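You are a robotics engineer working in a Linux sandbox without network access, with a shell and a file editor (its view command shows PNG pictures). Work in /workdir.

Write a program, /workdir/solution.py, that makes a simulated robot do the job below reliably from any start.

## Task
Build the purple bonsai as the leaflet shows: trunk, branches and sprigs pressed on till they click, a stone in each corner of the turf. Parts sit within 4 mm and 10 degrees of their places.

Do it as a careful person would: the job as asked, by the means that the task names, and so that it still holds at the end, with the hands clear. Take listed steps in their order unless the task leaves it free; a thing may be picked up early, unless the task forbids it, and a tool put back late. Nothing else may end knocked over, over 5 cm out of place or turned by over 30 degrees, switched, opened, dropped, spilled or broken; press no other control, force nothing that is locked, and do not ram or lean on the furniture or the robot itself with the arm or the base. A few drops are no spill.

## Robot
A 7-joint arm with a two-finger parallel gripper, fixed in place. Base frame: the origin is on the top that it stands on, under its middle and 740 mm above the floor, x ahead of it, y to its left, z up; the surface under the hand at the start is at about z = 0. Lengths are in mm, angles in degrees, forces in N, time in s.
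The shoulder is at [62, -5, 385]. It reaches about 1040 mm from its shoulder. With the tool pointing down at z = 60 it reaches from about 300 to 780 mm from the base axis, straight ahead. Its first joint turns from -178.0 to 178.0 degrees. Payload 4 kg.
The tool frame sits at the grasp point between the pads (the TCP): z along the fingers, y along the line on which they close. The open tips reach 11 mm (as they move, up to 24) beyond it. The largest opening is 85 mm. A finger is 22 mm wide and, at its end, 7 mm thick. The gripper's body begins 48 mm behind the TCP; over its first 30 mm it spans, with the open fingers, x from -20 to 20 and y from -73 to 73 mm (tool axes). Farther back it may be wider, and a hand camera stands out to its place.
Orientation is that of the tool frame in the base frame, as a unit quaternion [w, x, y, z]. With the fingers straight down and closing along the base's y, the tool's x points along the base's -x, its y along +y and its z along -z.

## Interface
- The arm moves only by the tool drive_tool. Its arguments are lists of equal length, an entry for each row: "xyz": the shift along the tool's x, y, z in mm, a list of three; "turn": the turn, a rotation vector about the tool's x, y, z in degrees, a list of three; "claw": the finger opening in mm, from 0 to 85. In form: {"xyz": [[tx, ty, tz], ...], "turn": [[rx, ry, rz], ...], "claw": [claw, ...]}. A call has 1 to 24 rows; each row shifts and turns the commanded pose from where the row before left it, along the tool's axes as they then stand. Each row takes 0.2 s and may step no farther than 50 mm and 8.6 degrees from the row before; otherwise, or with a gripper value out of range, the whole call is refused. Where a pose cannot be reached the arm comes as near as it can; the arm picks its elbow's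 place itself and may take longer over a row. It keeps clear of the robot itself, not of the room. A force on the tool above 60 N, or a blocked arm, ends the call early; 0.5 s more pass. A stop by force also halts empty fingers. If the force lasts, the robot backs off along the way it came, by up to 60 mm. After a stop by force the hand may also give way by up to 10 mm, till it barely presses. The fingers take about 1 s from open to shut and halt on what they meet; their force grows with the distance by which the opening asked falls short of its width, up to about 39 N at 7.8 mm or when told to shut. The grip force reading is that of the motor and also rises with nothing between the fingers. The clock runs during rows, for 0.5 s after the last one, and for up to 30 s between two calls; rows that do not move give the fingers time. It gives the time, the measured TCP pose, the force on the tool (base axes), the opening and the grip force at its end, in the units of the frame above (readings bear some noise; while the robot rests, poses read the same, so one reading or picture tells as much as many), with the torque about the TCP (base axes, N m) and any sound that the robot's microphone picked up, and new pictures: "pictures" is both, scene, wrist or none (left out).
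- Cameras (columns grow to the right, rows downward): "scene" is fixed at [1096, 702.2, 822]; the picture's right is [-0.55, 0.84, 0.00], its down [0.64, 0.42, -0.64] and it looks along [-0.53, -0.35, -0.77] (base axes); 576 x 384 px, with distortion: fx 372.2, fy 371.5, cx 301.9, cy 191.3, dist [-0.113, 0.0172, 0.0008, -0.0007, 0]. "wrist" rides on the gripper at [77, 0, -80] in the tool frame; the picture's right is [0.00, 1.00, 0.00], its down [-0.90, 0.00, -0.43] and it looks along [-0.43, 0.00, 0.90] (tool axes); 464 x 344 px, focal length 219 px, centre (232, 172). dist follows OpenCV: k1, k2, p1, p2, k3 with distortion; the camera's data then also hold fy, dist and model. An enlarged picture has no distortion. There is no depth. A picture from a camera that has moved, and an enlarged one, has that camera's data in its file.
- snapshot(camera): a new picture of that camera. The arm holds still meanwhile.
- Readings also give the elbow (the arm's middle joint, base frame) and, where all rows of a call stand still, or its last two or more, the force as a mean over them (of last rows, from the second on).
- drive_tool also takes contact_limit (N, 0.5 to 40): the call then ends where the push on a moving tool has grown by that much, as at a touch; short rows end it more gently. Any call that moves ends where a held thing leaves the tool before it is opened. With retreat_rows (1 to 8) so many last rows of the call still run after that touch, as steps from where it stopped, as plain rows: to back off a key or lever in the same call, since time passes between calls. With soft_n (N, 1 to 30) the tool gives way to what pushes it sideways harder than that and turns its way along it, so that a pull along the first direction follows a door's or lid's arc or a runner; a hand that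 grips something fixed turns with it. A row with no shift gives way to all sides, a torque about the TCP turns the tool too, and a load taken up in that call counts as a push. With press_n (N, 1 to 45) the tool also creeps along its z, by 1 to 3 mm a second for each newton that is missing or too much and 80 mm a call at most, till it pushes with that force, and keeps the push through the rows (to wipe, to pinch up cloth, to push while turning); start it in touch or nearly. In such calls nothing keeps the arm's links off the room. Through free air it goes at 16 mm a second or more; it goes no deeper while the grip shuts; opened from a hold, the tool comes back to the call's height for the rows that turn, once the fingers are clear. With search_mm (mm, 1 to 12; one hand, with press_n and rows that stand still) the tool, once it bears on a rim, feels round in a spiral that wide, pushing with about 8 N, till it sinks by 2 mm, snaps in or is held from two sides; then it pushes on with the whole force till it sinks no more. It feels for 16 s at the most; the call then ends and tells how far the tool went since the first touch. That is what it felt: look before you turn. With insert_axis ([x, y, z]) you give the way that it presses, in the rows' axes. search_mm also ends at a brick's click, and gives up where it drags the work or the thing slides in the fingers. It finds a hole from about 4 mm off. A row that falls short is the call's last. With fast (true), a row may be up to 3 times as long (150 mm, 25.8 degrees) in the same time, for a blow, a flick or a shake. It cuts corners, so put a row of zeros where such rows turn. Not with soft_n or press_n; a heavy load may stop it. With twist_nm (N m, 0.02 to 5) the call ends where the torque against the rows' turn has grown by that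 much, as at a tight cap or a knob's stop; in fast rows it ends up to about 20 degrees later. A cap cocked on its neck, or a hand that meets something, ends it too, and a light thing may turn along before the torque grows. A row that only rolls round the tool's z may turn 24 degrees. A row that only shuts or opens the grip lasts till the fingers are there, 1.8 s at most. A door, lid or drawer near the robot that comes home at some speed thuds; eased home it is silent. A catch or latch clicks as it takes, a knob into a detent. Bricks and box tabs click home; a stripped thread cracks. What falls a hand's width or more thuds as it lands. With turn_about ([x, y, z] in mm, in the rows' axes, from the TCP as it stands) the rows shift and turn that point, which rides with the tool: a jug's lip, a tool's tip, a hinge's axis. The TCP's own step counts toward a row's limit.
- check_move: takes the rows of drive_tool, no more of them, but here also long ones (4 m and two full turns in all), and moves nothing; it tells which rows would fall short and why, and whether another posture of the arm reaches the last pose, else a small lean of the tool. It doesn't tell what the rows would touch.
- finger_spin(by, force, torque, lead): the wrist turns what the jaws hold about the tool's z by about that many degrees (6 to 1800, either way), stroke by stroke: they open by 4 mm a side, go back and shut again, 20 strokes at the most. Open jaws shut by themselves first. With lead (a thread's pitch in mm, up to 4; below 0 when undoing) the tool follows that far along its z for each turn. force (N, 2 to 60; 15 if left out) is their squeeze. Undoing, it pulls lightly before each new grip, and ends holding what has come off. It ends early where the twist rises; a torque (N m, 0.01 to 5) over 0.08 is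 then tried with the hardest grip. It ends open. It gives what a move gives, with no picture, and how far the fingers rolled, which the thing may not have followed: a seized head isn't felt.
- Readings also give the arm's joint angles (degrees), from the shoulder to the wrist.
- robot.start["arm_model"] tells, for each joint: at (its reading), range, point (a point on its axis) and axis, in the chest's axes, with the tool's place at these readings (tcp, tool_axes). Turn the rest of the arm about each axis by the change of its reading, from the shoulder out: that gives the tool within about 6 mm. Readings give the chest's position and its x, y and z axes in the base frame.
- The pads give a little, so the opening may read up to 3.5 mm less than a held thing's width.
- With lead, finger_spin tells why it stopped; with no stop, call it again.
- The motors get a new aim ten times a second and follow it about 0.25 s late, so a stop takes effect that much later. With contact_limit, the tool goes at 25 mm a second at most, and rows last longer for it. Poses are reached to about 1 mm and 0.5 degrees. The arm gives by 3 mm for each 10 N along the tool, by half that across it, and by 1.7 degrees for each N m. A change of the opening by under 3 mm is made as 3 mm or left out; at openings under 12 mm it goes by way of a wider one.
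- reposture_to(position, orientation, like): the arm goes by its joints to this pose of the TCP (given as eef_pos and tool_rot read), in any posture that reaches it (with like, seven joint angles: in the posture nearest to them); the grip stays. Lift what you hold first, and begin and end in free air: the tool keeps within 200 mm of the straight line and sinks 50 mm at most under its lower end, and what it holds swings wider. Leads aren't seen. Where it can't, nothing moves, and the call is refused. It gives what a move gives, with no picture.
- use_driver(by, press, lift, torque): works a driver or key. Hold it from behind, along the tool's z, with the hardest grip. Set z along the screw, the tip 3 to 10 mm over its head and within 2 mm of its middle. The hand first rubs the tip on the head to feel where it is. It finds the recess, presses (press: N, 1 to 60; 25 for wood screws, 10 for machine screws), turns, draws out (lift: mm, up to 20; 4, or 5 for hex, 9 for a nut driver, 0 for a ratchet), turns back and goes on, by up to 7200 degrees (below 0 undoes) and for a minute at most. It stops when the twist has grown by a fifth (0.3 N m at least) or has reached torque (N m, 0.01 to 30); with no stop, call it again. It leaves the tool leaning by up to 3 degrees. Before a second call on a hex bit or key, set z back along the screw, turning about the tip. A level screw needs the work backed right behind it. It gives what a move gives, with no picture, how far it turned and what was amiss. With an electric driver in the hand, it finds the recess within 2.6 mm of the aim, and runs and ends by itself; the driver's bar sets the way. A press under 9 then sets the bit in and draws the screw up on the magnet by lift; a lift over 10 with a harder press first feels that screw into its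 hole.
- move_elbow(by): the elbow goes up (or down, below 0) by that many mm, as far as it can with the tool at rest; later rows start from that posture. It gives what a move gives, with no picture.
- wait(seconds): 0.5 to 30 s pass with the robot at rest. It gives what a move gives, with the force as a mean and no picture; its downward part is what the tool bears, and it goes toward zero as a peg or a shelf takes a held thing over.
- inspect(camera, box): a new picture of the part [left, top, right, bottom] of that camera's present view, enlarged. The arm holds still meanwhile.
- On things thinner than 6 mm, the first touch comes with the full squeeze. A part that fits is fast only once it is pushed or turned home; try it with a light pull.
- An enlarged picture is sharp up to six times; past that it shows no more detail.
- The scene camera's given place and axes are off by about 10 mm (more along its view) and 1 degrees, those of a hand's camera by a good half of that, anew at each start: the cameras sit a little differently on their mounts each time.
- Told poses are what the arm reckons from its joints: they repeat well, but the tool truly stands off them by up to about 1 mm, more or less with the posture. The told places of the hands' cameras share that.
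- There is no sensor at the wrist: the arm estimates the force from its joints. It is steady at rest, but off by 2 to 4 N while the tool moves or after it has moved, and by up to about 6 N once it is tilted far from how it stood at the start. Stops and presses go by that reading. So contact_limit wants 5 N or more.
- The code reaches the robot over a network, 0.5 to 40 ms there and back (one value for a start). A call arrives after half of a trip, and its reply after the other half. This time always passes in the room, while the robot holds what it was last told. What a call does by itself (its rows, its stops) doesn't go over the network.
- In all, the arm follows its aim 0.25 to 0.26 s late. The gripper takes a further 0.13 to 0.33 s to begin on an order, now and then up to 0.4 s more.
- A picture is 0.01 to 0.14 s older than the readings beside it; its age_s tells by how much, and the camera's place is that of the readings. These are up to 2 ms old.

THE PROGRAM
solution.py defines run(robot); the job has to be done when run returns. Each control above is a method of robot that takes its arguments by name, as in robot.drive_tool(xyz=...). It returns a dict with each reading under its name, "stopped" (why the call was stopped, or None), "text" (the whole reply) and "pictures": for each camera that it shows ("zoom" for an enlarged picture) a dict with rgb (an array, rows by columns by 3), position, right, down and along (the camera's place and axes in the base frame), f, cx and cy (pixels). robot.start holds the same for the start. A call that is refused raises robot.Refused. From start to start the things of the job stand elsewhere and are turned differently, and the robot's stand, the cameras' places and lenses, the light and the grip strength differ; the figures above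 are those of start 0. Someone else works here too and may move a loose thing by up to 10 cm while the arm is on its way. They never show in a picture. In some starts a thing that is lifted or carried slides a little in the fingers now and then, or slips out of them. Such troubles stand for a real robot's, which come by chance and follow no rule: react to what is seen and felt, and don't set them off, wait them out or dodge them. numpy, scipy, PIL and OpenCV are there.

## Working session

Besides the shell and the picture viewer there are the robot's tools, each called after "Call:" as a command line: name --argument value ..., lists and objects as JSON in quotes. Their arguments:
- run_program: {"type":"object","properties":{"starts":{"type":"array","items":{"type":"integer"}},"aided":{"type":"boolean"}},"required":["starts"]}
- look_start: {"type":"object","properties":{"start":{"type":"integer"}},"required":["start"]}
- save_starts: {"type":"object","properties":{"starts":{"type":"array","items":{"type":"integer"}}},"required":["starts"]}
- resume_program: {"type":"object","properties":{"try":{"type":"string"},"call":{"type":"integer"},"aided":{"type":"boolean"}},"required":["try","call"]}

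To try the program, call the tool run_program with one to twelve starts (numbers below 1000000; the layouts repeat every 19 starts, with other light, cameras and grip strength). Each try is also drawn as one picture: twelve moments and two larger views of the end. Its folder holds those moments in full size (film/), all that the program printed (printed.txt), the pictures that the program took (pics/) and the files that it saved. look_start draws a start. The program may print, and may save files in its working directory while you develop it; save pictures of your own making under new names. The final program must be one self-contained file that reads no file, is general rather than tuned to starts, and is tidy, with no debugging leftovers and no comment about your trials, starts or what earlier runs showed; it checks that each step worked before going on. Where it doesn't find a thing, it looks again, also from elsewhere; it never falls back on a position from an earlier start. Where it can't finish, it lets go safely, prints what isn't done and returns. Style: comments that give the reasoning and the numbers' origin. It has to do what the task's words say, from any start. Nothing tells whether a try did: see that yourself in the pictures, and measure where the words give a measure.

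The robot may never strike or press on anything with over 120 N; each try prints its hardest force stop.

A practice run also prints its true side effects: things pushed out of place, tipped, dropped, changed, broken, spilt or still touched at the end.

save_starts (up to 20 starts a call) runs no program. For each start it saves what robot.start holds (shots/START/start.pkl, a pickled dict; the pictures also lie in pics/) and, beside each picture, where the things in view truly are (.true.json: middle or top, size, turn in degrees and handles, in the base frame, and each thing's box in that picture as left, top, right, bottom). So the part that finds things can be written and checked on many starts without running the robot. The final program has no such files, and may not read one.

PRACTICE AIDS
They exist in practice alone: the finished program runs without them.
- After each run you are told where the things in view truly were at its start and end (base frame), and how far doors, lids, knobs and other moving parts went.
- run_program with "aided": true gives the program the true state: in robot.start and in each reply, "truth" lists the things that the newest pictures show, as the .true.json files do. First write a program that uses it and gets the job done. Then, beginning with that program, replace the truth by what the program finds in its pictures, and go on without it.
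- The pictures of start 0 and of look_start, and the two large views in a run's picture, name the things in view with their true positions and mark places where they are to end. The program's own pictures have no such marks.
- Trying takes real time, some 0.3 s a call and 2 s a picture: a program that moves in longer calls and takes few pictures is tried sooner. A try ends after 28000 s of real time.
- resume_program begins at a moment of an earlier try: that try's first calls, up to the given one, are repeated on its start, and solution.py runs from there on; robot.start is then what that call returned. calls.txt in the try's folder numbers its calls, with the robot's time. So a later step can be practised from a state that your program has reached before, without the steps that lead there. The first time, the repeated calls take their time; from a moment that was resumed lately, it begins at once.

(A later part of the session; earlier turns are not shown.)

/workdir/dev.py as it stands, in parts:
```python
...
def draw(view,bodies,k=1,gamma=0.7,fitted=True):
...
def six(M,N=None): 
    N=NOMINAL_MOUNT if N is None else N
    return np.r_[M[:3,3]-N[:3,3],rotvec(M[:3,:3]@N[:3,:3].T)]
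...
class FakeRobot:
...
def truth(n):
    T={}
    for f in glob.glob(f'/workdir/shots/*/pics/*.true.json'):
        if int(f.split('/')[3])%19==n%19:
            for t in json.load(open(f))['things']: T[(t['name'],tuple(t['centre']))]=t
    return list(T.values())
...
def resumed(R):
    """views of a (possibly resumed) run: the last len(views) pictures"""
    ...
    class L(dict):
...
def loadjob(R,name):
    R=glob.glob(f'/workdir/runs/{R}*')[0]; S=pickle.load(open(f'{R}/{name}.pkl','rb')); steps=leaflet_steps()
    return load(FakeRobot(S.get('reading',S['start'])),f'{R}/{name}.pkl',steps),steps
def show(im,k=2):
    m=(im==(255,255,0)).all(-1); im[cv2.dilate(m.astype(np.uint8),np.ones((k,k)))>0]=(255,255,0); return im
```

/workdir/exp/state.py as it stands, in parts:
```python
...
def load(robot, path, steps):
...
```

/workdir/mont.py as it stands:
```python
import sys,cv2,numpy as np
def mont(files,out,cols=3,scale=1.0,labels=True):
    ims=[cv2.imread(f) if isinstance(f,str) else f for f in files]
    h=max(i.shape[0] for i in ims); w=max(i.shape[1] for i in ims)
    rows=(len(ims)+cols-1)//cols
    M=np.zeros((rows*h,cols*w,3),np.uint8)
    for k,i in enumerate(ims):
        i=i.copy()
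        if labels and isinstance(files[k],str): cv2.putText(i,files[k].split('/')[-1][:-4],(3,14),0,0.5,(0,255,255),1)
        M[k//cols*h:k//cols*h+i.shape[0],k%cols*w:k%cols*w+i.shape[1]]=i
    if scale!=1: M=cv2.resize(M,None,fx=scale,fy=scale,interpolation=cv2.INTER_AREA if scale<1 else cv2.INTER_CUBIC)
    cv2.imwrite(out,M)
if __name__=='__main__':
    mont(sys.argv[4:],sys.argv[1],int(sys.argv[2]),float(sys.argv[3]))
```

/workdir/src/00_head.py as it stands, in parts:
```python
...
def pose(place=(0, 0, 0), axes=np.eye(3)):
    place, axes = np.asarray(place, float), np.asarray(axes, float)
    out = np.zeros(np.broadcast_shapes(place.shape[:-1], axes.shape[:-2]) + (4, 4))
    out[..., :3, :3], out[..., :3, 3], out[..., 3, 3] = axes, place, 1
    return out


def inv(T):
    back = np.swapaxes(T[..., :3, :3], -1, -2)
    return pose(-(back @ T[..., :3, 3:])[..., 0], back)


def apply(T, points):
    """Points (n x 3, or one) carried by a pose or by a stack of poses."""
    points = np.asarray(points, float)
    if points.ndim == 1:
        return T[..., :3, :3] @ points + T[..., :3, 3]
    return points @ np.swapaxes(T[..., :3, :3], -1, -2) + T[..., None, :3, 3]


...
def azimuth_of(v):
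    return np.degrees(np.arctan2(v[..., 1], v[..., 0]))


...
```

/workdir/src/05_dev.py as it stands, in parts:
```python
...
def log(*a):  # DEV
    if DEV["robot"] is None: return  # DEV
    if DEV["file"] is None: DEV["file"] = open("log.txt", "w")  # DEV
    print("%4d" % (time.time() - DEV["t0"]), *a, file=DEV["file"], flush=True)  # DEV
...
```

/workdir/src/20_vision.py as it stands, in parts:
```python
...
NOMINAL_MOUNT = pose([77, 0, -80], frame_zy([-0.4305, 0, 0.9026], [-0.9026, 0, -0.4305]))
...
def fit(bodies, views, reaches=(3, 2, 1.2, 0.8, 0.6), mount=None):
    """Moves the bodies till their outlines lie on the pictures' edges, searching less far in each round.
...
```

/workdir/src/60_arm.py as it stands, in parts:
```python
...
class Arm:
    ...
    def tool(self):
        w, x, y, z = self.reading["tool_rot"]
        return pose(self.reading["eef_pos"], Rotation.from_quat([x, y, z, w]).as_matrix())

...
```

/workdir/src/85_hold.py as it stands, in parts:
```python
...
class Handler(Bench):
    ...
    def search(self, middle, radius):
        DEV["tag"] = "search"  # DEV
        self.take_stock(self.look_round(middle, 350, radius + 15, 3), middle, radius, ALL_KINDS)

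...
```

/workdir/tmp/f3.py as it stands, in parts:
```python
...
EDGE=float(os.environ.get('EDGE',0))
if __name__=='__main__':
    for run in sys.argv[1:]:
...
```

```bash
cd /workdir && cat src/20_vision*
```

```text
# ---------------------------------------------------------------- pictures and model fitting

# The hand camera's nominal place and axes (right, down, along) in the tool frame, from the robot's description.
NOMINAL_MOUNT = pose([77, 0, -80], frame_zy([-0.4305, 0, 0.9026], [-0.9026, 0, -0.4305]))
MOUNT_PLAY = np.array([6, 6, 12, 0.7, 0.7, 0.7])  # its mounting error, from the same source
ARM_PLAY = np.array([0.3, 0.3, 0.3, 0.05, 0.05, 0.05])  # how far a told tool pose is off, from posture to posture
SCENE_DOUBT = np.array([15, 15, 15, 1, 1, 1])  # the scene camera's mounting error
SCENE_PLAY = np.array([1, 1, 1, 0.1, 0.1, 0.1])  # what is left of it after calibrating

# For each colour, the mix of red, green and blue that drops across its outline against wood, turf or black.
COLOUR_MIX = {
    "black": (-0.7, -0.3, 0), "white": (0, 0.2, 0.8), "grey": (0.5, 0, 0.5), "green": (-1.0, 1.3, -0.3),
    "red": (0.8, -1.0, 0.2), "yellow": (0.4, 0.6, -1.2), "blue": (-0.7, 0, 0.7),
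    "stone": (0, 0, 0), "lilac": (0, 0, 0),  # told by their hue instead, as their shaded sides are darker than the table
    "hidden": (0, 0, 0),  # hides what is behind it, but its own outline is not trusted
}
COLOURS = list(COLOUR_MIX)


def colour_masks(rgb):
    """How far each pixel is inside each colour class. Ratios of channels stand changes of light: the wood has
    red : green : blue of about 1 : 0.83 : 0.61, its shadows are browner, and white has 1 : 0.97 : 0.9."""
    r, g, b = cv2.split(cv2.GaussianBlur(rgb, (0, 0), 0.6) + 5)
    bright = max(np.percentile(r[::4, ::4], 85), 150)
    warm = (b / r)[::4, ::4][(r > 0.6 * bright)[::4, ::4]]
    warm = warm[(warm > 0.45) & (warm < 0.76)]
    pale = 1.25 * np.clip(np.median(warm) if warm.size > 300 else 0.62, 0.57, 0.68)  # between wood and white, in this light
    # A stem has 1.45 : 1 : 1.3 in the light, but 1.35 to 1.8 : 1 : 0.97 in its crown's shade; leaves are deeper purple.
    lilac = np.maximum((np.minimum(r, b) / g - 1.1) / 0.07, np.minimum.reduce([(b / g - 0.86) / 0.06, (r / g - 1.24) / 0.06, (2.1 - r / b) / 0.2]))
    return dict(
        white=np.minimum.reduce([(b / r - pale) / 0.04, (r / g - 0.87) / 0.04, (g / bright - 0.55) / 0.08]),
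        black=np.minimum((0.55 - r / bright) / 0.08, (0.3 * r + 4 - np.abs(r - b)) / 5),
        wood=np.minimum.reduce([(pale - b / r) / 0.04, (1 - g / r) / 0.03, (g / r - 0.6) / 0.05, (r / bright - 0.4) / 0.08]),
        lilac=lilac,
        purple=(np.minimum(r, b) / g - 1.55) / 0.15,
        stem=np.minimum(lilac, (1.6 - (r + b) / 2 / g) / 0.07),
        pallor=b / r * np.clip(r / bright / 0.6, 0, 1),  # not a class: stones are paler than the table, boards less pale
        green=(g / np.maximum(r, b) - 1.07) / 0.07,
        red=np.minimum((r / np.maximum(g, b) - 1.85) / 0.2, (r - 60) / 15),
        yellow=np.minimum.reduce([(g / b - 2.1) / 0.25, (g / r - 0.68) / 0.04, (r - 70) / 15]),
        blue=np.minimum((b / r - 1.5) / 0.2, (g / r - 1.1) / 0.1))


class View:
    """A picture with its camera, the tool's pose at the time, and the body of the robot, which hides things in it.
    The scene camera has no mount on the hand."""

    def __init__(self, picture, screen, tool, mount=None):
        self.rgb = picture["rgb"].astype(np.float32)
        self.size = np.array(self.rgb.shape[1::-1])
        self.focal = np.array([picture["f"], picture.get("fy", picture["f"])])
        self.centre = np.array([picture["cx"], picture["cy"]]) - 0.5  # told from the corner of the first pixel
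        self.dist = np.array(picture.get("dist", [0] * 5), float)
        self.tool, self.screens, self.fixed = tool, [screen], mount is None
        self.pose = told_camera(picture) if self.fixed else tool @ mount
        self.play = SCENE_PLAY if self.fixed else ARM_PLAY
        self.masks = {}

    def behind(self, screens):
        """The same view with more things in it that only hide others."""
        view = copy(self)
        view.screens, view.masks = self.screens + screens, {}
        return view

    def mask(self, colour):
        """A picture that is 1 where the colour is, -1 where it is not, and 0 where the view is hidden."""
        if not self.masks:
            free = (paint(self, [])[0] < 0).astype(np.float32)
            self.masks = {name: np.clip(value, -1, 1) * free for name, value in colour_masks(self.rgb).items()}
            self.masks["open"] = free
        return self.masks[colour]

    def probe(self, colour, points, leeway=0):
        """The colour's mask at these points; 0 outside the picture. With leeway, it falls off over so many mm."""
        pixels, depth = self.project(points)
        if not leeway:
            return sample(self.mask(colour), pixels, 0) * (depth > 5)
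        if (colour, "distance") not in self.masks:
            self.masks[colour, "distance"] = cv2.distanceTransform((self.mask(colour) <= 0).astype(np.uint8), cv2.DIST_L2, 3)
        miss = sample(self.masks[colour, "distance"], pixels) * depth / self.focal[0]
        return np.maximum(1 - 2 * miss / leeway, -1) * self.probe("open", points)

    def blobs(self, colour, least=3):
        """Middles and areas of the patches of a colour, the largest first."""
        _, _, stats, middles = cv2.connectedComponentsWithStats((self.mask(colour) > 0).astype(np.uint8))
        order = 1 + np.argsort(-stats[1:, cv2.CC_STAT_AREA])
        order = order[stats[order, cv2.CC_STAT_AREA] >= least]
        return middles[order], stats[order, cv2.CC_STAT_AREA]

    def project(self, points):
        """Pixels and depths of points."""
        local = (points - self.pose[:3, 3]) @ self.pose[:3, :3]
        depth = local[..., 2]
        flat = local[..., :2] / np.maximum(depth, 1.0)[..., None]
        if self.dist.any():
            r2 = np.minimum(np.sum(flat ** 2, -1, keepdims=True), 2.0)
            flat = flat * (1 + self.dist[0] * r2 + self.dist[1] * r2 ** 2)
        return flat * self.focal + self.centre, depth

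    def rays(self, pixels):
        bent = (np.asarray(pixels, float) - self.centre) / self.focal
        flat = bent
        for _ in range(8 if self.dist.any() else 0):
            r2 = np.sum(flat ** 2, -1, keepdims=True)
            flat = bent / (1 + self.dist[0] * r2 + self.dist[1] * r2 ** 2)
        return unit(np.concatenate([flat, np.ones_like(flat[..., :1])], -1) @ self.pose[:3, :3].T)

    def on_level(self, pixels, z):
        """Where the rays of these pixels meet the level z."""
        rays = self.rays(pixels)
        return self.pose[:3, 3] + rays * ((z - self.pose[2, 3]) / np.minimum(rays[..., 2], -0.02))[..., None]

    def shows(self, points, border=2):
        pixels, depth = self.project(points)
        return (depth > 5) & np.all((pixels >= border) & (pixels <= self.size - 1 - border), -1)


def told_camera(picture):
    axes = np.stack([picture["right"], picture["down"], picture["along"]], 1)
    return pose(picture["position"], Rotation.from_matrix(axes).as_matrix())


def sample(image, pixels, outside=None):
    """The image's values at pixel positions of any shape, interpolated."""
    flat = np.ascontiguousarray(np.clip(pixels, -1e4, 1e4), np.float32).reshape(-1, 2)
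    width = 1024  # remap wants a two-dimensional map of moderate size
    grid = np.zeros((len(flat) // width + 1, width, 2), np.float32)
    grid.reshape(-1, 2)[:len(flat)] = flat
    mode = dict(borderMode=cv2.BORDER_REPLICATE) if outside is None else dict(borderValue=(outside,) * 4)
    values = cv2.remap(image, grid, None, cv2.INTER_LINEAR, **mode)
    return values.reshape((-1,) + image.shape[2:])[:len(flat)].reshape(pixels.shape[:-1] + image.shape[2:])


def ring(centre, radius, count=32):
    return np.asarray(centre, float) + radius * heading(np.arange(count) * 360.0 / count)


def drum(x, y, low, high, radius, top_radius=None, count=32):
    """The corners of an upright cylinder or cone."""
    return np.vstack([ring([x, y, low], radius, count), ring([x, y, high], top_radius or radius, count)])


def block(xs, ys, zs):
    return np.array([[x, y, z] for x in xs for y in ys for z in zs], float)


class Shape:
    """What a thing looks like: convex solids (colour, corners) and black limbs, chains of balls (x, y, z, radius)."""

    def __init__(self, solids, limbs=()):
        self.solids = [(COLOURS.index(colour), np.asarray(corners, float)) for colour, corners in solids]
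        self.limbs = [np.asarray(limb, float) for limb in limbs]

    def pieces(self, eye):
        """Convex pieces (colour, corners) that have the thing's outline as seen from this point of its frame."""
        out = list(self.solids)
        circle = ring([0, 0, 0], 1.0, 16)
        for limb in self.limbs:
            facing = frame_zy(limb[:, :3] - eye, unit([0.31, 0.83, 0.47]))
            discs = limb[:, None, :3] + limb[:, 3, None, None] * (circle @ np.swapaxes(facing, 1, 2))
            out += [(COLOURS.index("black"), discs[k:k + 2].reshape(-1, 3)) for k in range(len(limb) - 1)]
        return out


class Body:
    """A shape at a pose: in the base frame or, if held, in the tool frame. A fit may move it by about `play`
    (three shifts, three turns, one standard deviation, along its frame's parent axes); None keeps it still."""

    def __init__(self, shape, at, play=None, held=False, pivot=(0, 0, 0)):
        self.shape, self.pose, self.held, self.pivot = shape, at, held, np.array(pivot, float)
        self.play = None if play is None else np.array(play, float)
        self.focus = np.inf  # only the outline within this distance of the pivot counts
        self.match, self.seen, self.seen_in = 0.0, 0, []

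    def placed(self, view):
        return view.tool @ self.pose if self.held else self.pose


def screen_of(solids, at=np.eye(4), held=False):
    return Body(Shape([("hidden", corners) for corners in solids]), at, held=held)


def paint(view, bodies):
    """Paints the pieces of the bodies and the view's screens from far to near. Returns the picture of piece numbers (-1: none) and the pieces
    as (body number, piece number, colour, corners, pixels, outline's corner numbers)."""
    pieces = []
    for number, body in enumerate(bodies + view.screens):
        T = body.placed(view)
        for index, (colour, corners) in enumerate(body.shape.pieces(apply(inv(T), view.pose[:3, 3]))):
            colour = colour if number < len(bodies) else COLOURS.index("hidden")
            corners = apply(T, corners)
            pixels, depth = view.project(corners)
            if depth.min() > 5 and (pixels.max(0) > 0).all() and (pixels.min(0) < view.size).all():
                hull = cv2.convexHull(pixels.astype(np.float32), returnPoints=False)[:, 0]
                pieces.append((norm(corners - view.pose[:3, 3]).max(), (number, index, colour, corners, pixels, hull)))
    pieces = [piece for _, piece in sorted(pieces, key=lambda p: -p[0])]
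    label = np.full(view.size[::-1], -1, np.int32)
    for k, (_, _, _, _, pixels, hull) in enumerate(pieces):
        cv2.fillConvexPoly(label, np.round(np.clip(pixels[hull], -3e4, 3e4) * 16).astype(np.int32), k, shift=4)
    return label, pieces


def outline(view, bodies, spacing=4.0):
    """Points along the visible outlines, a few pixels apart, as a dict of arrays; None if there are none."""
    label, pieces = paint(view, bodies)
    rows = []
    for k, (number, index, colour, corners, pixels, hull) in enumerate(pieces):
        if COLOURS[colour] == "hidden" or len(hull) < 3:
            continue
        after = np.roll(hull, -1)
        side = pixels[after] - pixels[hull]
        length = norm(side)
        ends = np.cumsum(length)
        along = np.arange((k * 0.618 % 1) * spacing, ends[-1], spacing)
        edge = np.searchsorted(ends, along)
        share = 1 - (ends[edge] - along) / np.maximum(length[edge], 1e-9)
        rows.append(np.column_stack([
            corners[hull[edge]] + share[:, None] * (corners[after[edge]] - corners[hull[edge]]),
            unit(side[edge, ::-1] * [1, -1]), np.tile([number, index, colour], (len(edge), 1)),
            hull[edge], after[edge], share]))
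    if not rows:
        return None
    rows = np.vstack(rows)
    rows = rows[view.shows(rows[:, :3], 5)]
    pixels, normal, colour = view.project(rows[:, :3])[0], rows[:, 3:5], rows[:, 7]
    colour_of = np.array([p[2] for p in pieces] + [-1])

    def colour_at(offset):
        u, v = np.round(pixels + offset * normal).astype(int).T
        return colour_of[label[v, u]]

    # Only edges count that have the piece's colour on their inside and another one outside.
    outside, hidden = colour_at(1.6), COLOURS.index("hidden")
    keep = (colour_at(-1.2) == colour) & (outside != hidden) & (outside != colour) & (colour_at(3.5) != colour)
    if not keep.any():
        return None
    rows, mixes = rows[keep], np.array(list(COLOUR_MIX.values()))
    return dict(point=rows[:, :3], normal=rows[:, 3:5], body=rows[:, 5].astype(int), piece=rows[:, 6].astype(int),
                stone=rows[:, 7] == COLOURS.index("stone"), lilac=rows[:, 7] == COLOURS.index("lilac"),
                mix=mixes[rows[:, 7].astype(int)] - mixes[outside[keep]], corners=rows[:, 8:10].astype(int), share=rows[:, 10])


def measure_outline(view, bodies, reach):
    """The outline's points, each with how far outside it (pixels, within reach mm) the picture has its edge,
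    how clear that edge is (0 to 1) and how that distance changes as the point moves (pixels per mm)."""
    o = outline(view, bodies)
    if o is None:
        return None
    pixels, depth = view.project(o["point"])
    o["scale"] = view.focal[0] / depth
    step = np.maximum(reach * o["scale"] / 10, 0.4)
    ticks = np.arange(-12, 13)
    line = sample(view.rgb, pixels[:, None] + (step[:, None] * ticks)[..., None] * o["normal"][:, None])

    def fall(profile):
        return np.pad(profile[:, :-4] + profile[:, 1:-3] - profile[:, 3:-1] - profile[:, 4:], ((0, 0), (2, 2)), "edge") / 2

    drop = fall(np.einsum("nkc,nc->nk", line, o["mix"]))
    r, g, b = (line[o["stone"]] + 5).transpose(2, 0, 1)
    drop[o["stone"]] = 250 * fall(b / np.maximum(r, g)) + 0.3 * np.abs(fall(g))
    r, g, b = (line[o["lilac"]] + 8).transpose(2, 0, 1)
    hue = 200 * fall((r + b) / 2 / g)
    drop[o["lilac"]] = hue + np.clip(0.4 * np.abs(fall(g)), 0, 3 * np.maximum(hue, 0))
    best = np.clip(np.argmax(drop * np.exp(-0.5 * (ticks / 9) ** 2), 1), 3, 21)
    left, middle, right = (drop[np.arange(len(best)), best + k] for k in (-1, 0, 1))
    fine = np.clip(0.5 * (right - left) / np.maximum(2 * middle - left - right, 1e-3), -1, 1)
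    o["offset"] = (ticks[best] + fine) * step
    o["clear"] = np.clip((middle / np.minimum(step / 0.7, 1) - 8) / 30, 0, 1)  # grain makes drops of up to 8 levels
    slope = np.sum(o["normal"] * (pixels - view.centre) / view.focal, 1)
    o["pull"] = o["scale"][:, None] * (np.column_stack([o["normal"], -slope]) @ view.pose[:3, :3].T)
    return o


def twist_rows(o, rows, about, axes=np.eye(3)):
    """How the offsets of these rows change with a shift (mm) and a turn (degrees) about a point, along given axes."""
    pull = o["pull"][rows]
    return np.hstack([pull @ axes, np.radians(np.cross(o["point"][rows] - about, pull)) @ axes])


def fit(bodies, views, reaches=(3, 2, 1.2, 0.8, 0.6), mount=None):
    """Moves the bodies till their outlines lie on the pictures' edges, searching less far in each round.
    Each view's camera may give a little. With a mount, that is fitted too and returned."""
    count = len(bodies)
    first_view = 6 * count + 6
    # Blur fattens a view's outlines by some 0.4 pixels, and a grip makes a sprig's stem look up to 0.6 mm leaner.
    play = np.concatenate([np.full(6, 1e-4) if b.play is None else b.play for b in bodies]
                          + [MOUNT_PLAY if mount is not None else np.full(6, 1e-4)]
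                          + [np.r_[view.play, 0.4, 0.6] for view in views])
    state = np.zeros(len(play))
    starts, tools = [b.pose for b in bodies], [v.tool for v in views]
    cameras = [v.pose for v in views]
    first_mount = mount
    for reach in list(reaches) + [None]:
        H, g = np.diag(play ** -2.0), -state / play ** 2
        good, seen = np.zeros((2, len(views), count))
        for k, view in enumerate(views):
            o = measure_outline(view, bodies, reach or reaches[-1])
            if o is None:
                continue
            J = np.zeros((len(o["offset"]), len(play)))
            column, counts = first_view + 8 * k, np.ones(len(J), bool)
            for number, body in enumerate(bodies):
                rows, pivot = o["body"] == number, apply(body.placed(view), body.pivot)
                counts[rows] = norm(o["point"][rows] - pivot) < body.focus
                J[rows, 6 * number:6 * number + 6] = twist_rows(o, rows, pivot, view.tool[:3, :3] if body.held else np.eye(3))
                if view.fixed or not body.held:
                    J[rows, column:column + 6] = -twist_rows(o, rows, (cameras[k] if view.fixed else tools[k])[:3, 3])
                J[rows, column + 7] = body.held * o["lilac"][rows] * o["scale"][rows]
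            if not view.fixed:
                J[:, 6 * count:first_view] = -twist_rows(o, slice(None), view.pose[:3, 3], view.tool[:3, :3])
            J[:, column + 6] = np.hypot(1, 0.6 * o["scale"])  # the models too are fat or lean, by some 0.2 mm
            error = o["offset"] - J[:, column + 6:column + 8] @ state[column + 6:column + 8]
            width = np.maximum(0.3 * (reach or reaches[-1]) * o["scale"], 0.5)
            weight = counts * o["clear"] / (1 + (error / width) ** 2) ** 2 / np.maximum(width, 1.0) ** 2
            H += J.T @ (J * weight[:, None])
            g += J.T @ (weight * error)
            np.add.at(good[k], o["body"], counts & (o["clear"] > 0.2) & (np.abs(error) < np.maximum(0.55 * o["scale"], 0.9)))
            np.add.at(seen[k], o["body"], counts)
        if reach is None:
            break
        state += np.linalg.solve(H, g)
        for number, body in enumerate(bodies):
            body.pose = nudged(starts[number], state[6 * number:6 * number + 6], apply(starts[number], body.pivot))
        if mount is not None:
            mount = nudged(first_mount, state[6 * count:first_view])
        for k, view in enumerate(views):
            give = state[first_view + 8 * k:]
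            if view.fixed:
                view.pose = nudged(cameras[k], give)
            else:
                view.tool = nudged(tools[k], give)
                view.pose = view.tool @ (inv(tools[k]) @ cameras[k] if mount is None else mount)
    for number, body in enumerate(bodies):
        body.seen, body.seen_in = int(seen[:, number].sum()), good[:, number].astype(int)
        body.match = good[:, number].sum() / max(body.seen, 1)
    DEV["H"] = H  # DEV
    for view, tool, camera in zip(views, tools, cameras):
        view.fitted = view.pose
        view.tool, view.pose = tool, camera if mount is None or view.fixed else tool @ mount
    return mount
```

View /workdir/tmp/a.png

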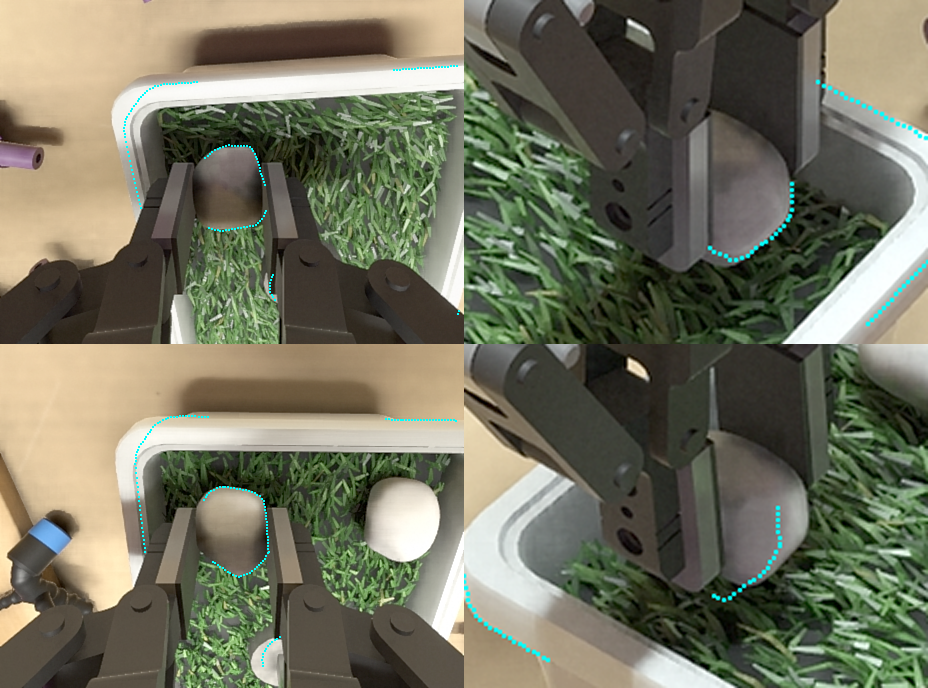

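```bash
cd /workdir && for d in runs/031_* runs/032_*; do echo "$d $(grep -m1 ' planter \[' $d/log.txt | sed 's/.*match/match/' | cut -c1-100)"; grep -A3 "contact_limit': 25" $d/log.txt | grep "in hand \[" | head -5 | sed 's/.*in hand//; s/\].*/]/' | tr '\n' ' '; echo; done; cat dev.py | head -70; cat src/30_hand.py
```

```text
runs/031_start26 match 0.7667224080267558 [ 11.2 -11.1] mount [ 83.1  -0.2 -79.5]

runs/031_start27 match 0.7644593461860855 [-11.8  12. ] mount [ 80.9  -1.9 -79.9]

runs/031_start30 match 0.7763779527559055 [ 11.5 -11.3] mount [ 73.7  -7.  -78.8]

runs/031_start32 match 0.7605409705648369 [ 11.9 -11.8] mount [ 82.7   2.3 -81. ]

runs/031_start33 match 0.7727659574468085 [-11.6  11.5] mount [ 81.9  -1.5 -85.8]

runs/031_start34 match 0.7346393588601959 [-11.6  11.5] mount [ 83.7  -4.6 -93.9]

runs/032_start22 match 0.6898395721925134 [-11.8  11.8] mount [ 80.5   1.5 -80. ]

runs/032_start28 match 0.7578512396694215 [ 11.7 -11.7] mount [ 68.3  -1.8 -69.6]

runs/032_start29 match 0.7564102564102564 [-11.9  11.7] mount [ 81.3   3.3 -74.2]

runs/032_start31 match 0.7725779967159278 [10.1 -9.9] mount [ 77.5  -3.3 -77.2]

runs/032_start35 match 0.6786004882017901 [-11.8  11.7] mount [ 84.6  -0.5 -84.9]

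runs/032_start36 match 0.7349768875192604 [-11.8  11.8] mount [ 77.   -3.9 -75.4]

# offline helpers
import sys,os,glob,pickle,json,time
src=''.join(open(f).read() for f in sorted(glob.glob('/workdir/src/*.py')))
exec(compile(src,'src','exec'),globals())
from mont import mont
np.set_printoptions(precision=2,suppress=True,linewidth=170)
def logview(p,mount=None,bias=0):
    if p['cam']=='scene': return View(p,Body(Shape([]),np.eye(4)))
    tool=shifted(told_camera(p)@inv(NOMINAL_MOUNT),-np.asarray(bias))
    return View(p,hand_body(p['grip']),tool,NOMINAL_MOUNT if mount is None else mount)
def draw(view,bodies,k=1,gamma=0.7,fitted=True):
    keep=view.pose,view.tool
    if fitted and hasattr(view,'fitted'):
        if not view.fixed: view.tool=view.fitted@inv(view.pose)@view.tool
        view.pose=view.fitted
    im=(255*(view.rgb[...,::-1]/255)**gamma).astype(np.uint8)
    im=cv2.resize(im,None,fx=k,fy=k,interpolation=cv2.INTER_CUBIC)
    o=outline(view,bodies,3)
    if o is not None:
        for u in view.project(o['point'])[0]:
            u=(u+.5)*k-.5; im[int(round(u[1])),int(round(u[0]))]=(255,255,0)
            if k>1: im[int(round(u[1])),int(round(u[0]))-1]=(255,255,0)
    view.pose,view.tool=keep
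    return im
def six(M,N=None): 
    N=NOMINAL_MOUNT if N is None else N
    return np.r_[M[:3,3]-N[:3,3],rotvec(M[:3,:3]@N[:3,:3].T)]
def baviews(R,tags):
    ba=pickle.load(open('/workdir/tmp/ba.pkl','rb'))[R]
    L=[p for p in pickle.load(open(f'/workdir/runs/{R}/log.pkl','rb')) if p['cam']=='wrist']
    V=[]
    for p,C in zip(L,ba['cams']):
        if p['tag'] in tags: V.append(View(p,hand_body(p['grip']),C@inv(ba['mount']),ba['mount']))
    return V
def shapefit(make,theta,sigma,sets,reaches,extra=None,hand=hand_body,view_play=ARM_PLAY,verbose=True):
    """sets: list of (body,views[,others]); joint GN over theta, body poses, view jitter + dilation"""
    theta=np.array(theta,float); t0=theta.copy(); nt=len(theta); sigma=np.broadcast_to(sigma,theta.shape)
    allv=[v for s in sets for v in s[1]]; cam0={id(v):(v.pose,v.tool) for v in allv}; jit={id(v):np.zeros(7) for v in allv}
    for reach in reaches:
        shape=make(theta); alts=[make(theta+0.05*np.eye(nt)[k]) for k in range(nt)]
        N=nt+6*len(sets)+7*len(allv); H=np.zeros((N,N)); g=np.zeros(N)
        H[range(nt),range(nt)]=sigma**-2.; g[:nt]=(t0-theta)/sigma**2
        if extra:
            e0=extra(theta); E=np.array([(extra(theta+0.05*np.eye(nt)[k])-e0)/0.05 for k in range(nt)]).T; H[:nt,:nt]+=E.T@E; g[:nt]-=E.T@e0
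        c=nt+6*len(sets); errs=[]
        for si,s in enumerate(sets):
            b=s[0]; b.shape=shape; sl=slice(nt+6*si,nt+6*si+6); H[sl,sl]+=np.diag(b.play**-2.)
            for v in s[1]:
                pl=np.r_[view_play,0.4]; H[c:c+7,c:c+7]+=np.diag(pl**-2.); g[c:c+7]-=jit[id(v)]/pl**2
                o=measure_outline(v,[b]+(list(s[2]) if len(s)>2 else []),reach)
                if o is not None:
                    o={k:x[o['body']==0] for k,x in o.items()}; T=b.placed(v); eye=apply(inv(T),v.pose[:3,3]); n=len(o['offset'])
                    def pts(sh):
                        P=[p[1] for p in sh.pieces(eye)]; st=np.cumsum([0]+[len(p) for p in P])[o['piece']]; P=np.vstack(P)
                        return P[st+o['corners'][:,0]]*(1-o['share'][:,None])+P[st+o['corners'][:,1]]*o['share'][:,None]
                    if n:
                        p0=pts(shape); pull=o['pull']@T[:3,:3]; J=np.zeros((n,N))
                        for k in range(nt): J[:,k]=np.sum((pts(alts[k])-p0)*pull,1)/0.05
                        J[:,sl]=twist_rows(o,slice(None),T[:3,3],v.tool[:3,:3] if b.held else np.eye(3))
                        if not b.held: J[:,c:c+6]=-twist_rows(o,slice(None),v.pose[:3,3])
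                        J[:,c+6]=1; e=o['offset']-jit[id(v)][6]; wd=np.maximum(.3*reach*o['scale'],.5); w=o['clear']/(1+(e/wd)**2)**2/np.maximum(wd,1)**2
                        H+=J.T@(J*w[:,None]); g+=J.T@(w*e); errs+=list((e/o['scale'])[o['clear']>.5])
                c+=7
        d=np.linalg.solve(H,g); theta+=d[:nt]; c=nt+6*len(sets)
        for si,s in enumerate(sets):
            s[0].pose=nudged(s[0].pose,d[nt+6*si:nt+6*si+6])
            for v in s[1]:
                jit[id(v)]+=d[c:c+7]; c+=7; C,Tl=cam0[id(v)]; v.pose=nudged(C,jit[id(v)])
                if Tl is not None: v.tool=v.pose@inv(C)@Tl
    if verbose: print('median err mm',np.median(np.abs(errs)),len(errs),'dil',np.mean([j[6] for j in jit.values()]),'jit',np.std([j[:6] for j in jit.values()],0))
# ---------------------------------------------------------------- the gripper

def tip_depth(opening):
    """How far the fingertips reach beyond the TCP: they ride on 57 mm links, from 11 mm when open to 24 when shut."""
    return np.sqrt(57.15 ** 2 - (opening / 2 - 5.5) ** 2) - 32.55


@lru_cache(None)
def hand_boxes(opening):
    """The hand as boxes (low corner, high corner) in the tool frame, measured in pictures of it. Pads come first."""
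    h, t = opening / 2, tip_depth(opening)
    finger = [[(-11, h, t - 38), (11, h + 6.5, t)],  # pad
              [(-8, h + 6.5, t - 38), (8, h + 12.7, t - 8)],  # the finger behind it
              [(-19.5, h, t - 56), (19.5, h + 17, t - 38)],  # inner knuckle
              [(-14, h + 17, t - 56), (14, h + 33, t - 39)],  # outer knuckle
              [(-20, h, -95), (20, max(h + 33, 66), t - 56)]]  # linkage
    boxes = []
    for low, high in finger:
        boxes += [[low, high], [(low[0], -high[1], low[2]), (high[0], -low[1], high[2])]]
    boxes += [[(-20, -43, -95), (20, 43, -48)],  # palm
              [(-32, -40, -100), (32, 40, -62)],  # housing
              [(-38, -38, -250), (38, 38, -92)],  # wrist
              [(-57, -19, -122), (-36, 19, -80)],  # box on the wrist's back
              [(36, -20, -125), (101, 20, -74)],  # hand camera and its bracket
              [(30, -47, -178), (82, 47, -125)]]  # the arm's own camera housing
    return np.array(boxes, float)


@lru_cache(None)
def hand_corners(opening):
    return np.vstack([block(*box.T) for box in hand_boxes(opening)])


def hand_body(opening):
    """The fingers and the palm as the hand camera sees them: they hide a little more than their boxes."""
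    solids = [block(*zip(low - 1, high + 1)) for low, high in hand_boxes(round(opening))[:8]]
    solids.append(block((-20, 26), (-85, 85), (-56, -46)))
    return screen_of(solids, held=True)


def robot_body(kin, q, opening):
    """The whole robot as the scene camera sees it, with room for that camera's own error."""
    tool, points, _ = kin.chain(q)
    ball = np.vstack([drum(0, 0, -45, 45, 40, count=8), ring([0, 0, 0], 60, 8)])
    joints = [[60, 0, 140], points[1], points[3], points[5], tool[:3, 3] - 220 * tool[:3, 2]]
    solids = [np.vstack([ball + a, ball + b]) for a, b in zip(joints, joints[1:])]
    solids += [apply(tool, block(*zip(low - 0.5, high + 0.5))) for low, high in hand_boxes(round(opening))]
    solids += [block((-97, 123), (-135, 220), (50, 104)), drum(-55, 175, 100, 600, 35, count=8)]
    return screen_of(solids)


def gap_to_balls(tools, opening, balls, boxes=slice(None), most=40.0):
    """For each tool pose, the least distance (up to `most`) from the hand's boxes to the balls (x, y, z, radius)."""
    gaps = np.full(len(tools), most)
    low, high = hand_boxes(opening)[boxes].astype(np.float32).transpose(1, 0, 2)
    for first in range(0, len(tools), 256):
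        some = tools[first:first + 256]
        local = apply(inv(some), balls[:, :3]).astype(np.float32)
        roomy = (most + balls[:, 3:]).astype(np.float32)
        which, ball = np.nonzero(np.all((local > low.min(0) - roomy) & (local < high.max(0) + roomy), -1))
        points, least = local[which, ball], np.full(len(which), np.inf, np.float32)
        for a, b in zip(low, high):
            outside = np.maximum(np.maximum(a - points, points - b), 0)
            least = np.minimum(least, np.einsum("nk,nk->n", outside, outside))
        np.minimum.at(gaps, first + which, np.sqrt(least) - balls[ball, 3])
    return gaps
```

```bash
cd /workdir && for d in runs/031_* runs/032_*; do echo "$d"; grep -E "^ *[0-9]+ in hand \[" $d/log.txt | head -8 | sed 's/.*in hand//; s/\].*/]/' | awk 'NR%2==1' | tr '\n' ' '; echo; done; sed -n 70,120p dev.py; cat > tmp/c1.py <<'E'
from dev import *
run=sys.argv[1]
V=resumed(run); job,steps=loadjob(run,'bench')
meta=pickle.load(open(glob.glob(f'runs/{run}*')[0]+'/views.pkl','rb'))
ks=[k for k in range(0,10) if k in V and not V[k].fixed][:6] if isinstance(V,dict) else None
print(ks, six(job.arm.mount))
E
python tmp/c1.py 032_start22; cat src/05_dev.py
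```

```text
runs/031_start26
 [-2.   1.  -1.6]  [0.1 0.8 0. ]  [-0.1 -0.3  0.8]  [0.  0.6 0.2] 
runs/031_start27
 [-0.  -0.9  0.9]  [ 0.5 -0.3  1. ]  [ 0.7 -0.4  1. ]  [-0.2 -0.7  0.7] 
runs/031_start30
 [-0.3  1.1 -0.2]  [-0.4  1.  -0. ]  [-0.3  2.   0.1]  [-0.3  0.6  0.4] 
runs/031_start32
 [1.2 1.  0.8]  [0.2 1.  0.1]  [ 0.6  1.3 -0.1]  [-0.4  1.5 -0.3] 
runs/031_start33
 [-0.3  1.4 -0.4]  [-0.6  1.5  0.1]  [-0.2  1.8  0.2]  [-0.8  2.4  0. ] 
runs/031_start34
 [-0.   1.5  0.3]  [-0.3  1.6 -0.2]  [-0.1  0.8 -0.3]  [0.6 1.  0.4] 
runs/032_start22
 [-0.2 -2.4 -0.4]  [ 3.2 -2.5 -2.1]  [ 1.1 -0.2  0.5]  [-0.1 -3.  -0.2] 
runs/032_start28
 [-0.6  0.2 -0.1]  [-0.2  0.1 -0.4]  [-2.8  0.8  2. ]  [-0.8  0.7  0.2] 
runs/032_start29
 [-0.  -0.6  0.5]  [ 0.2 -0.5  0.3]  [-0.7 -0.1  0. ]  [ 0.7 -0.8  0.5] 
runs/032_start31
 [ 0.5 -0.1  0.5]  [ 0.4 -0.3  0.8]  [-0.1 -0.2  0.6]  [ 0.1 -0.2  0.9] 
runs/032_start35
 [ 0.1 -1.2 -0.2]  [-0.6 -1.4 -0.2]  [-0.2 -1.  -0.1]  [-1.  -1.9 -0.7] 
runs/032_start36
 [ 0.1  0.1 -0.1]  [-0.7  0.4 -0.3]  [-0.8  0.6 -0.2]  [-0.7  0.3  0.1] 
    if verbose: print('median err mm',np.median(np.abs(errs)),len(errs),'dil',np.mean([j[6] for j in jit.values()]),'jit',np.std([j[:6] for j in jit.values()],0))
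    for s in sets: s[0].shape=make(theta)
    return theta,np.sqrt(np.diag(np.linalg.inv(H)))[:nt]
def rect(v,T,xr,yr,res,grid=10,gamma=1):
    X,Y=np.meshgrid(np.arange(*xr,res),np.arange(yr[1],yr[0],-res)); P=np.stack([X,Y,0*X],-1)@T[:3,:3].T+T[:3,3]
    im=(255*(sample(v.rgb,v.project(P)[0],0)[...,::-1]/255)**gamma).astype(np.uint8).copy()
    if grid:
        for x in np.arange(np.ceil(xr[0]/grid)*grid,xr[1],grid): u=int((x-xr[0])/res); im[::2,u]=(255,255,0); cv2.putText(im,'%d'%x,(u,10),0,.33,(0,0,255))
        for y in np.arange(np.floor(yr[1]/grid)*grid,yr[0],-grid): u=int((yr[1]-y)/res); im[u,::2]=(255,255,0); cv2.putText(im,'%d'%y,(0,u),0,.33,(0,0,255))
    return im
def tri(views,pix):
    A=np.zeros((3,3)); b=np.zeros(3)
    for v,u in zip(views,pix):
        r=v.rays(np.array(u,float)); P=np.eye(3)-np.outer(r,r); A+=P; b+=P@v.pose[:3,3]
    X=np.linalg.solve(A,b); return X,[round(float(norm(v.project(X)[0]-u)),1) for v,u in zip(views,pix)]
def lines(im,view,pts,col=(0,255,255),closed=True,k=1):
    uv,z=view.project(np.array(pts,float))
    if (z>5).all(): cv2.polylines(im,[np.round(((uv+.5)*k-.5)*16).astype(np.int32)],closed,col,1,cv2.LINE_AA,4)

class FakeRobot:
    def __init__(s,start): s.start=start
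def start_arm(n): return Arm(FakeRobot(pickle.load(open(f'/workdir/shots/{n}/start.pkl','rb'))))
KIN=start_arm(0).kin
def truth(n):
    T={}
    for f in glob.glob(f'/workdir/shots/*/pics/*.true.json'):
        if int(f.split('/')[3])%19==n%19:
            for t in json.load(open(f))['things']: T[(t['name'],tuple(t['centre']))]=t
    return list(T.values())
def runviews(R,mount=None,only=None):
    R=glob.glob(f'/workdir/runs/{R}*')[0] if not R.startswith('/') else R
    M=pickle.load(open(R+'/views.pkl','rb')); F=sorted([f for f in glob.glob(R+'/pics/*.png') if int(os.path.basename(f).split('_')[0])>0],key=lambda f:int(os.path.basename(f).split('_')[0])); V=[]
    for k,(m,f) in enumerate(zip(M,F)):
        if only is not None and k+1 not in only: V.append(None); continue
        p=dict(m,rgb=cv2.imread(f)[...,::-1])
        if m['tool'] is None: v=View(p,robot_body(KIN,m['q'],m['opening']),m['arm_tool']); v.pose=m['pose']
        else: v=View(p,hand_body(m['opening']),m['tool'],inv(m['tool'])@m['pose'] if mount is None else mount)
        v.tag=m['tag']; v.number=k+1; v.meta=m; V.append(v)
    return V
SURV={0:'010_start0',3:'010_start3',6:'010_start6',9:'009_start9',10:'010_start10',12:'010_start12',16:'010_start16',18:'010_start18'}
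def survey(n,R=None):
    R='/workdir/runs/'+(R or SURV[n]); B=pickle.load(open(R+'/bench.pkl','rb'))
    return B,runviews(R,B['mount'])
def resumed(R):
    """views of a (possibly resumed) run: the last len(views) pictures"""
    R=glob.glob(f'/workdir/runs/{R}*')[0]; M=pickle.load(open(R+'/views.pkl','rb'))
    F=sorted([f for f in glob.glob(R+'/pics/*.png') if int(os.path.basename(f).split('_')[0])>0],key=lambda f:int(os.path.basename(f).split('_')[0]))
    class L(dict):
        def __missing__(s,k):
            m=M[k-1]
            for f in F[max(k-1+len(F)-len(M)-3,0):]:
[] [ 3.47  1.51  0.   -0.48 -0.17  1.75]
import pickle, time, sys, traceback  # DEV
np.set_printoptions(precision=1, suppress=True, linewidth=200)  # DEV
DEV = dict(file=None, views=[], tag="", robot=None, t0=time.time())  # DEV
def log(*a):  # DEV
    if DEV["robot"] is None: return  # DEV
    if DEV["file"] is None: DEV["file"] = open("log.txt", "w")  # DEV
    print("%4d" % (time.time() - DEV["t0"]), *a, file=DEV["file"], flush=True)  # DEV
def brief(r):  # DEV
    known = ("t:", "eef_pos", "tool_rot", "ft_force", "mean force", "moment", "grip", "joint angles", "elbow", "chest")  # DEV
    extra = " | ".join(l for l in r["text"].splitlines() if not l.startswith(known))  # DEV
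    return "t%.0f %s F%s w%.1f %s" % (r["t"], r["eef_pos"], r["ft_force"], r["grip_width"], extra[:330])  # DEV
def keep(view, picture, arm):  # DEV
    view.number = len(DEV["views"]) + 1  # DEV
    DEV["views"].append(dict({k: v for k, v in picture.items() if k != "rgb"}, tool=None if view.fixed else view.tool, pose=view.pose, opening=arm.opening, q=arm.joints, arm_tool=arm.tool, tag=DEV["tag"], sum=int(picture["rgb"].sum())))  # DEV
    log("picture", view.number, DEV["tag"], "f%d" % picture["f"])  # DEV
def save(name, thing):  # DEV
    pickle.dump(thing, open(name + ".pkl", "wb"))  # DEV
def note_truth(part, tool=np.eye(4)):  # DEV
    things = DEV.get("truth") or []  # DEV
    things = things["things"] if isinstance(things, dict) else things  # DEV
    T = tool @ part.pose  # DEV
    centre = {"sprig": (0, 0, 30), "stone": (0, 0, 10), "trunk": (1, 17, 89), "long branch": (48, -1, 37), "short branch": (39.5, 0, 36), "forked branch": (34, 0, 37)}[part.kind.name]  # DEV
    mine = apply(T, centre)  # DEV
    near = [t for t in things if part.kind.name in t["name"]]  # DEV
    if near: t = min(near, key=lambda t: norm(t["centre"] - mine)); log("   truth", t["centre"], t["yaw"], t["tilt"], "err", mine - t["centre"], "az %.0f tilt %.0f" % (azimuth_of(T[:3, 0]), angle_between(T[:3, 2], UP)))  # DEV
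```

```bash
cd /workdir && sed -n 120,150p dev.py; cat > tmp/c1.py <<'E'
from dev import *
import re
RUNS=[os.path.basename(d) for d in sorted(glob.glob('runs/03[12]_*'))]
def inhand_y(run):
    ys=[];L=open(f'runs/{run}/log.txt').read().splitlines()
    for i,l in enumerate(L):
        if re.search(r' grip \d+ cost .* width 27',l):
            for m in L[i:i+30]:
                g=re.search(r'in hand \[([^\]]*)\]',m)
                if g: ys.append(float(g.group(1).split()[1])); break
                if 'TROUBLE' in m: break
    return np.median(ys)
def load_cal(run):
    V=resumed(run); job,steps=loadjob(run,'bench')
    M=pickle.load(open(f'runs/{run}/views.pkl','rb'))
    tags={t:[k+1 for k,m in enumerate(M[:18]) if m['tag']==t] for t in('cal','near','far')}
    return job,{t:[V[k] for k in ks] for t,ks in tags.items()}
def remount(views,mount):
    out=[]
    for v in views:
        v=copy(v); v.pose=v.tool@mount; out.append(v)
    return out
if __name__=='__main__':
  for run in RUNS:
    job,V=load_cal(run); y=inhand_y(run); M0=job.arm.mount
    n=int(run.split('start')[1]); t=[t for t in truth(n) if 'planter' in t['name']][0]
    def rep(name,M,P):
        p=apply(M@inv(M0),[0,y,22.]); print('  ',name,six(M),'y %.1f'%p[1],'xz',p[[0,2]]-[0,22],'pl',P.pose[:2,3]-t['centre'][:2],'%.1f'%((azimuth_of(P.pose[:3,0])-t['yaw']+90)%180-90),'m %.2f'%P.match,P.seen_in)
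    print(run); 
    P=copy(job.planter); vs=remount(V['cal'],M0); M=fit([P],vs,mount=M0); rep('old',M,P)
    P=copy(job.planter); vs=remount(V['cal']+V['near']+V['far'],M0); M=fit([P],vs,(6,4,3,2,1.2,.8,.6),mount=M0); rep('+sv',M,P)
E
python tmp/c1.py
```

```text
            for f in F[max(k-1+len(F)-len(M)-3,0):]:
                rgb=cv2.imread(f)[...,::-1]
                if int(rgb.sum())==m['sum']: break
            else: raise KeyError(k)
            p=dict(m,rgb=rgb)
            if m['tool'] is None: v=View(p,robot_body(KIN,m['q'],m['opening']),m['arm_tool']); v.pose=m['pose']
            else: v=View(p,hand_body(m['opening']),m['tool'],inv(m['tool'])@m['pose'])
            v.tag=m['tag']; v.number=k; v.meta=m; v.file=f; s[k]=v; return v
    V=L(); V.tags=[m['tag'] for m in M]; return V
exec(open('/workdir/exp/state.py').read(),globals())
def loadjob(R,name):
    R=glob.glob(f'/workdir/runs/{R}*')[0]; S=pickle.load(open(f'{R}/{name}.pkl','rb')); steps=leaflet_steps()
    return load(FakeRobot(S.get('reading',S['start'])),f'{R}/{name}.pkl',steps),steps
def show(im,k=2):
    m=(im==(255,255,0)).all(-1); im[cv2.dilate(m.astype(np.uint8),np.ones((k,k)))>0]=(255,255,0); return im
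031_start26
   old [ 5.91 -0.25  0.49 -0.01  0.46 -0.13] y 0.8 xz [-0.15  0.03] pl [-0.29  0.59] 0.7 m 0.77 [112 225 155 215 118  90]
   +sv [ 6.32 -0.14  0.72 -0.03  0.39  0.06] y 0.7 xz [0.13 0.15] pl [-0.24  0.57] 0.5 m 0.75 [113 225 152 217 119  91  38  26  27   0  56  16]
031_start27
   old [ 3.92 -1.89  0.18  0.15 -0.42 -1.09] y -0.4 xz [0.02 0.08] pl [1.09 0.07] 1.0 m 0.76 [ 97 214 152 191 172  85]
   +sv [ 3.99 -1.13  0.61  0.11 -0.46 -0.31] y -0.6 xz [0.   0.46] pl [0.65 0.03] 0.2 m 0.75 [ 99 213 153 156 172  84  10  72  23  36  11   7]
031_start30
   old [-3.24 -6.96  1.29  0.1  -0.09  0.33] y 1.1 xz [0.02 0.04] pl [-0.84 -1.15] -0.7 m 0.78 [147 191 213 150 202  86]
   +sv [-3.38 -7.97  1.19 -0.01 -0.08 -0.08] y 0.8 xz [-0.06 -0.07] pl [-0.8  -1.06] -0.3 m 0.77 [147 191 213 150 201  87  19  38  32  25   9  16]
031_start32
   old [ 5.39  1.99 -0.69  0.04  0.2   0.03] y 0.7 xz [-0.25  0.33] pl [0.7  0.82] -0.4 m 0.79 [143 134 186 199 244  86]
   +sv [ 4.49  1.66 -1.02  0.08  0.35 -0.33] y 0.8 xz [-0.89  0.22] pl [0.63 1.01] 0.0 m 0.75 [143 133 162 199 244  86  78  17  16   6  89  36]
031_start33
   old [ 4.92 -1.58 -5.81  0.55 -0.65  0.25] y 1.5 xz [0.03 0.02] pl [ 0.41 -0.04] -0.1 m 0.77 [135 126 145 206 208  87]
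   +sv [ 4.73 -2.05 -5.85  0.48 -0.63  0.21] y 1.2 xz [-0.13  0.  ] pl [ 0.35 -0.01] -0.0 m 0.75 [135 126 146 205 213  88   4  28  15  48  27  18]
031_start34
   old [  6.71  -4.66 -13.87   0.02  -0.19  -0.11] y 1.5 xz [-0.01  0.01] pl [-0.01  0.08] 0.3 m 0.73 [137 124 180 136 143 103]
   +sv [  6.64  -4.22 -13.27   0.04  -0.19   0.17] y 1.5 xz [-0.1   0.62] pl [0.04 0.07] 0.0 m 0.74 [138 125 175 139 143 103  23  43   8   0  38   6]
032_start22
   old [ 3.32  1.76 -0.25 -0.47 -0.14  1.91] y -3.0 xz [-0.08 -0.2 ] pl [-0.16  0.23] -1.2 m 0.67 [137 182 135 182 149  95]
   +sv [ 3.03  1.88  0.11 -0.48 -0.12  2.03] y -3.0 xz [-0.33  0.17] pl [-0.11  0.28] -1.4 m 0.61 [136 185 135 186 173  94   0   0   0   0   1  10]
032_start28
   old [-8.93 -1.64 10.3   0.14  0.03  0.4 ] y 0.3 xz [-0.17 -0.09] pl [0.48 0.81] -0.6 m 0.76 [151 180 162 107 201 119]
   +sv [-8.52 -2.33 10.98  0.1  -0.03  0.08] y 0.0 xz [0.14 0.51] pl [0.48 0.69] -0.2 m 0.76 [151 177 163 106 201 121  69  46  42   0   4   0]
032_start29
   old [ 3.7   3.96  6.18 -0.3   0.5   0.86] y 0.1 xz [-0.49  0.48] pl [ 0.35 -0.33] -0.4 m 0.78 [155 184 161 156 223  89]
   +sv [ 3.88  3.55  5.92 -0.32  0.47  0.59] y 0.1 xz [-0.38  0.17] pl [ 0.31 -0.27] -0.1 m 0.76 [155 185 156 158 223  89  79  16  36  40  13  13]
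032_start31
   old [ 0.45 -3.34  2.88 -0.94  0.3  -0.33] y -0.3 xz [0.01 0.11] pl [0.25 0.26] 0.5 m 0.77 [128 216 146 151 185 119]
   +sv [ 0.57 -2.97  3.05 -0.94  0.28 -0.08] y -0.3 xz [0.09 0.26] pl [0.25 0.35] 0.2 m 0.76 [128 215 148 151 184 119   2  19  29  64   5  32]
032_start35
   old [ 7.62 -0.27 -4.68 -0.27 -0.59  0.51] y -1.0 xz [-0.01  0.21] pl [-0.13  0.1 ] -0.5 m 0.67 [122 197  99 180 159  69]
   +sv [ 8.33 -1.15 -4.94 -0.26 -0.68 -0.05] y -1.0 xz [ 0.54 -0.18] pl [-0.42 -0.06] 0.1 m 0.66 [109 196 125 159 156  89  32  16  26  26   0  10]
032_start36
   old [-0.02 -3.94  4.61 -0.26  0.32 -0.55] y 0.3 xz [0.01 0.03] pl [ 0.81 -1.1 ] 0.4 m 0.73 [114 193 165 179 202 101]
   +sv [ 0.16 -3.73  4.93 -0.25  0.3  -0.45] y 0.3 xz [0.14 0.32] pl [ 0.78 -1.14] 0.3 m 0.71 [113 194 167 178 203 102   7  28   3   9  43  11]
```

```bash
cd /workdir && cat > tmp/c2.py <<'E'
import sys; sys.path.insert(0,'tmp')
from c1 import *
run=sys.argv[1]
job,V=load_cal(run); y=inhand_y(run); M0=job.arm.mount
n=int(run.split('start')[1]); t=[t for t in truth(n) if 'planter' in t['name']][0]
def rep(name,M,P):
    p=apply(M@inv(M0),[0,y,22.]); print('  ',name,six(M),'y %.1f'%p[1],'xz',p[[0,2]]-[0,22],'pl',P.pose[:2,3]-t['centre'][:2],'%.1f'%((azimuth_of(P.pose[:3,0])-t['yaw']+90)%180-90),'m %.2f'%P.match,P.seen_in)
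P=copy(job.planter); vs=remount(V['cal']+V['near']+V['far'],M0)
ims=[show(draw(v,[P])) for v in vs]
cv2.imwrite('tmp/a.png',np.vstack([np.hstack(ims[i:i+3]) for i in (0,3,6)]))
M=fit([P],vs,(20,15,10,6,4,3,2,1.2,.8,.6),mount=M0); rep('+sv',M,P)
P=copy(job.planter); vs=remount(V['cal']+V['near']+V['far'],NOMINAL_MOUNT)
M=fit([P],vs,(20,15,10,6,4,3,2,1.2,.8,.6),mount=NOMINAL_MOUNT); rep('+sv nom',M,P)
E
python tmp/c2.py 032_start22
```

```text
   +sv [ 0.97  2.08  1.92 -0.08  0.08  0.13] y -0.9 xz [-2.16  2.25] pl [-0.12  0.61] 0.4 m 0.70 [127 156 184 169 184 102   0   0  27  67  13  32]
   +sv nom [ 0.98  2.03  1.92 -0.08  0.08  0.11] y -0.9 xz [-2.15  2.24] pl [-0.13  0.6 ] 0.4 m 0.71 [127 155 185 169 186 102   0   0  27  67  13  32]
```

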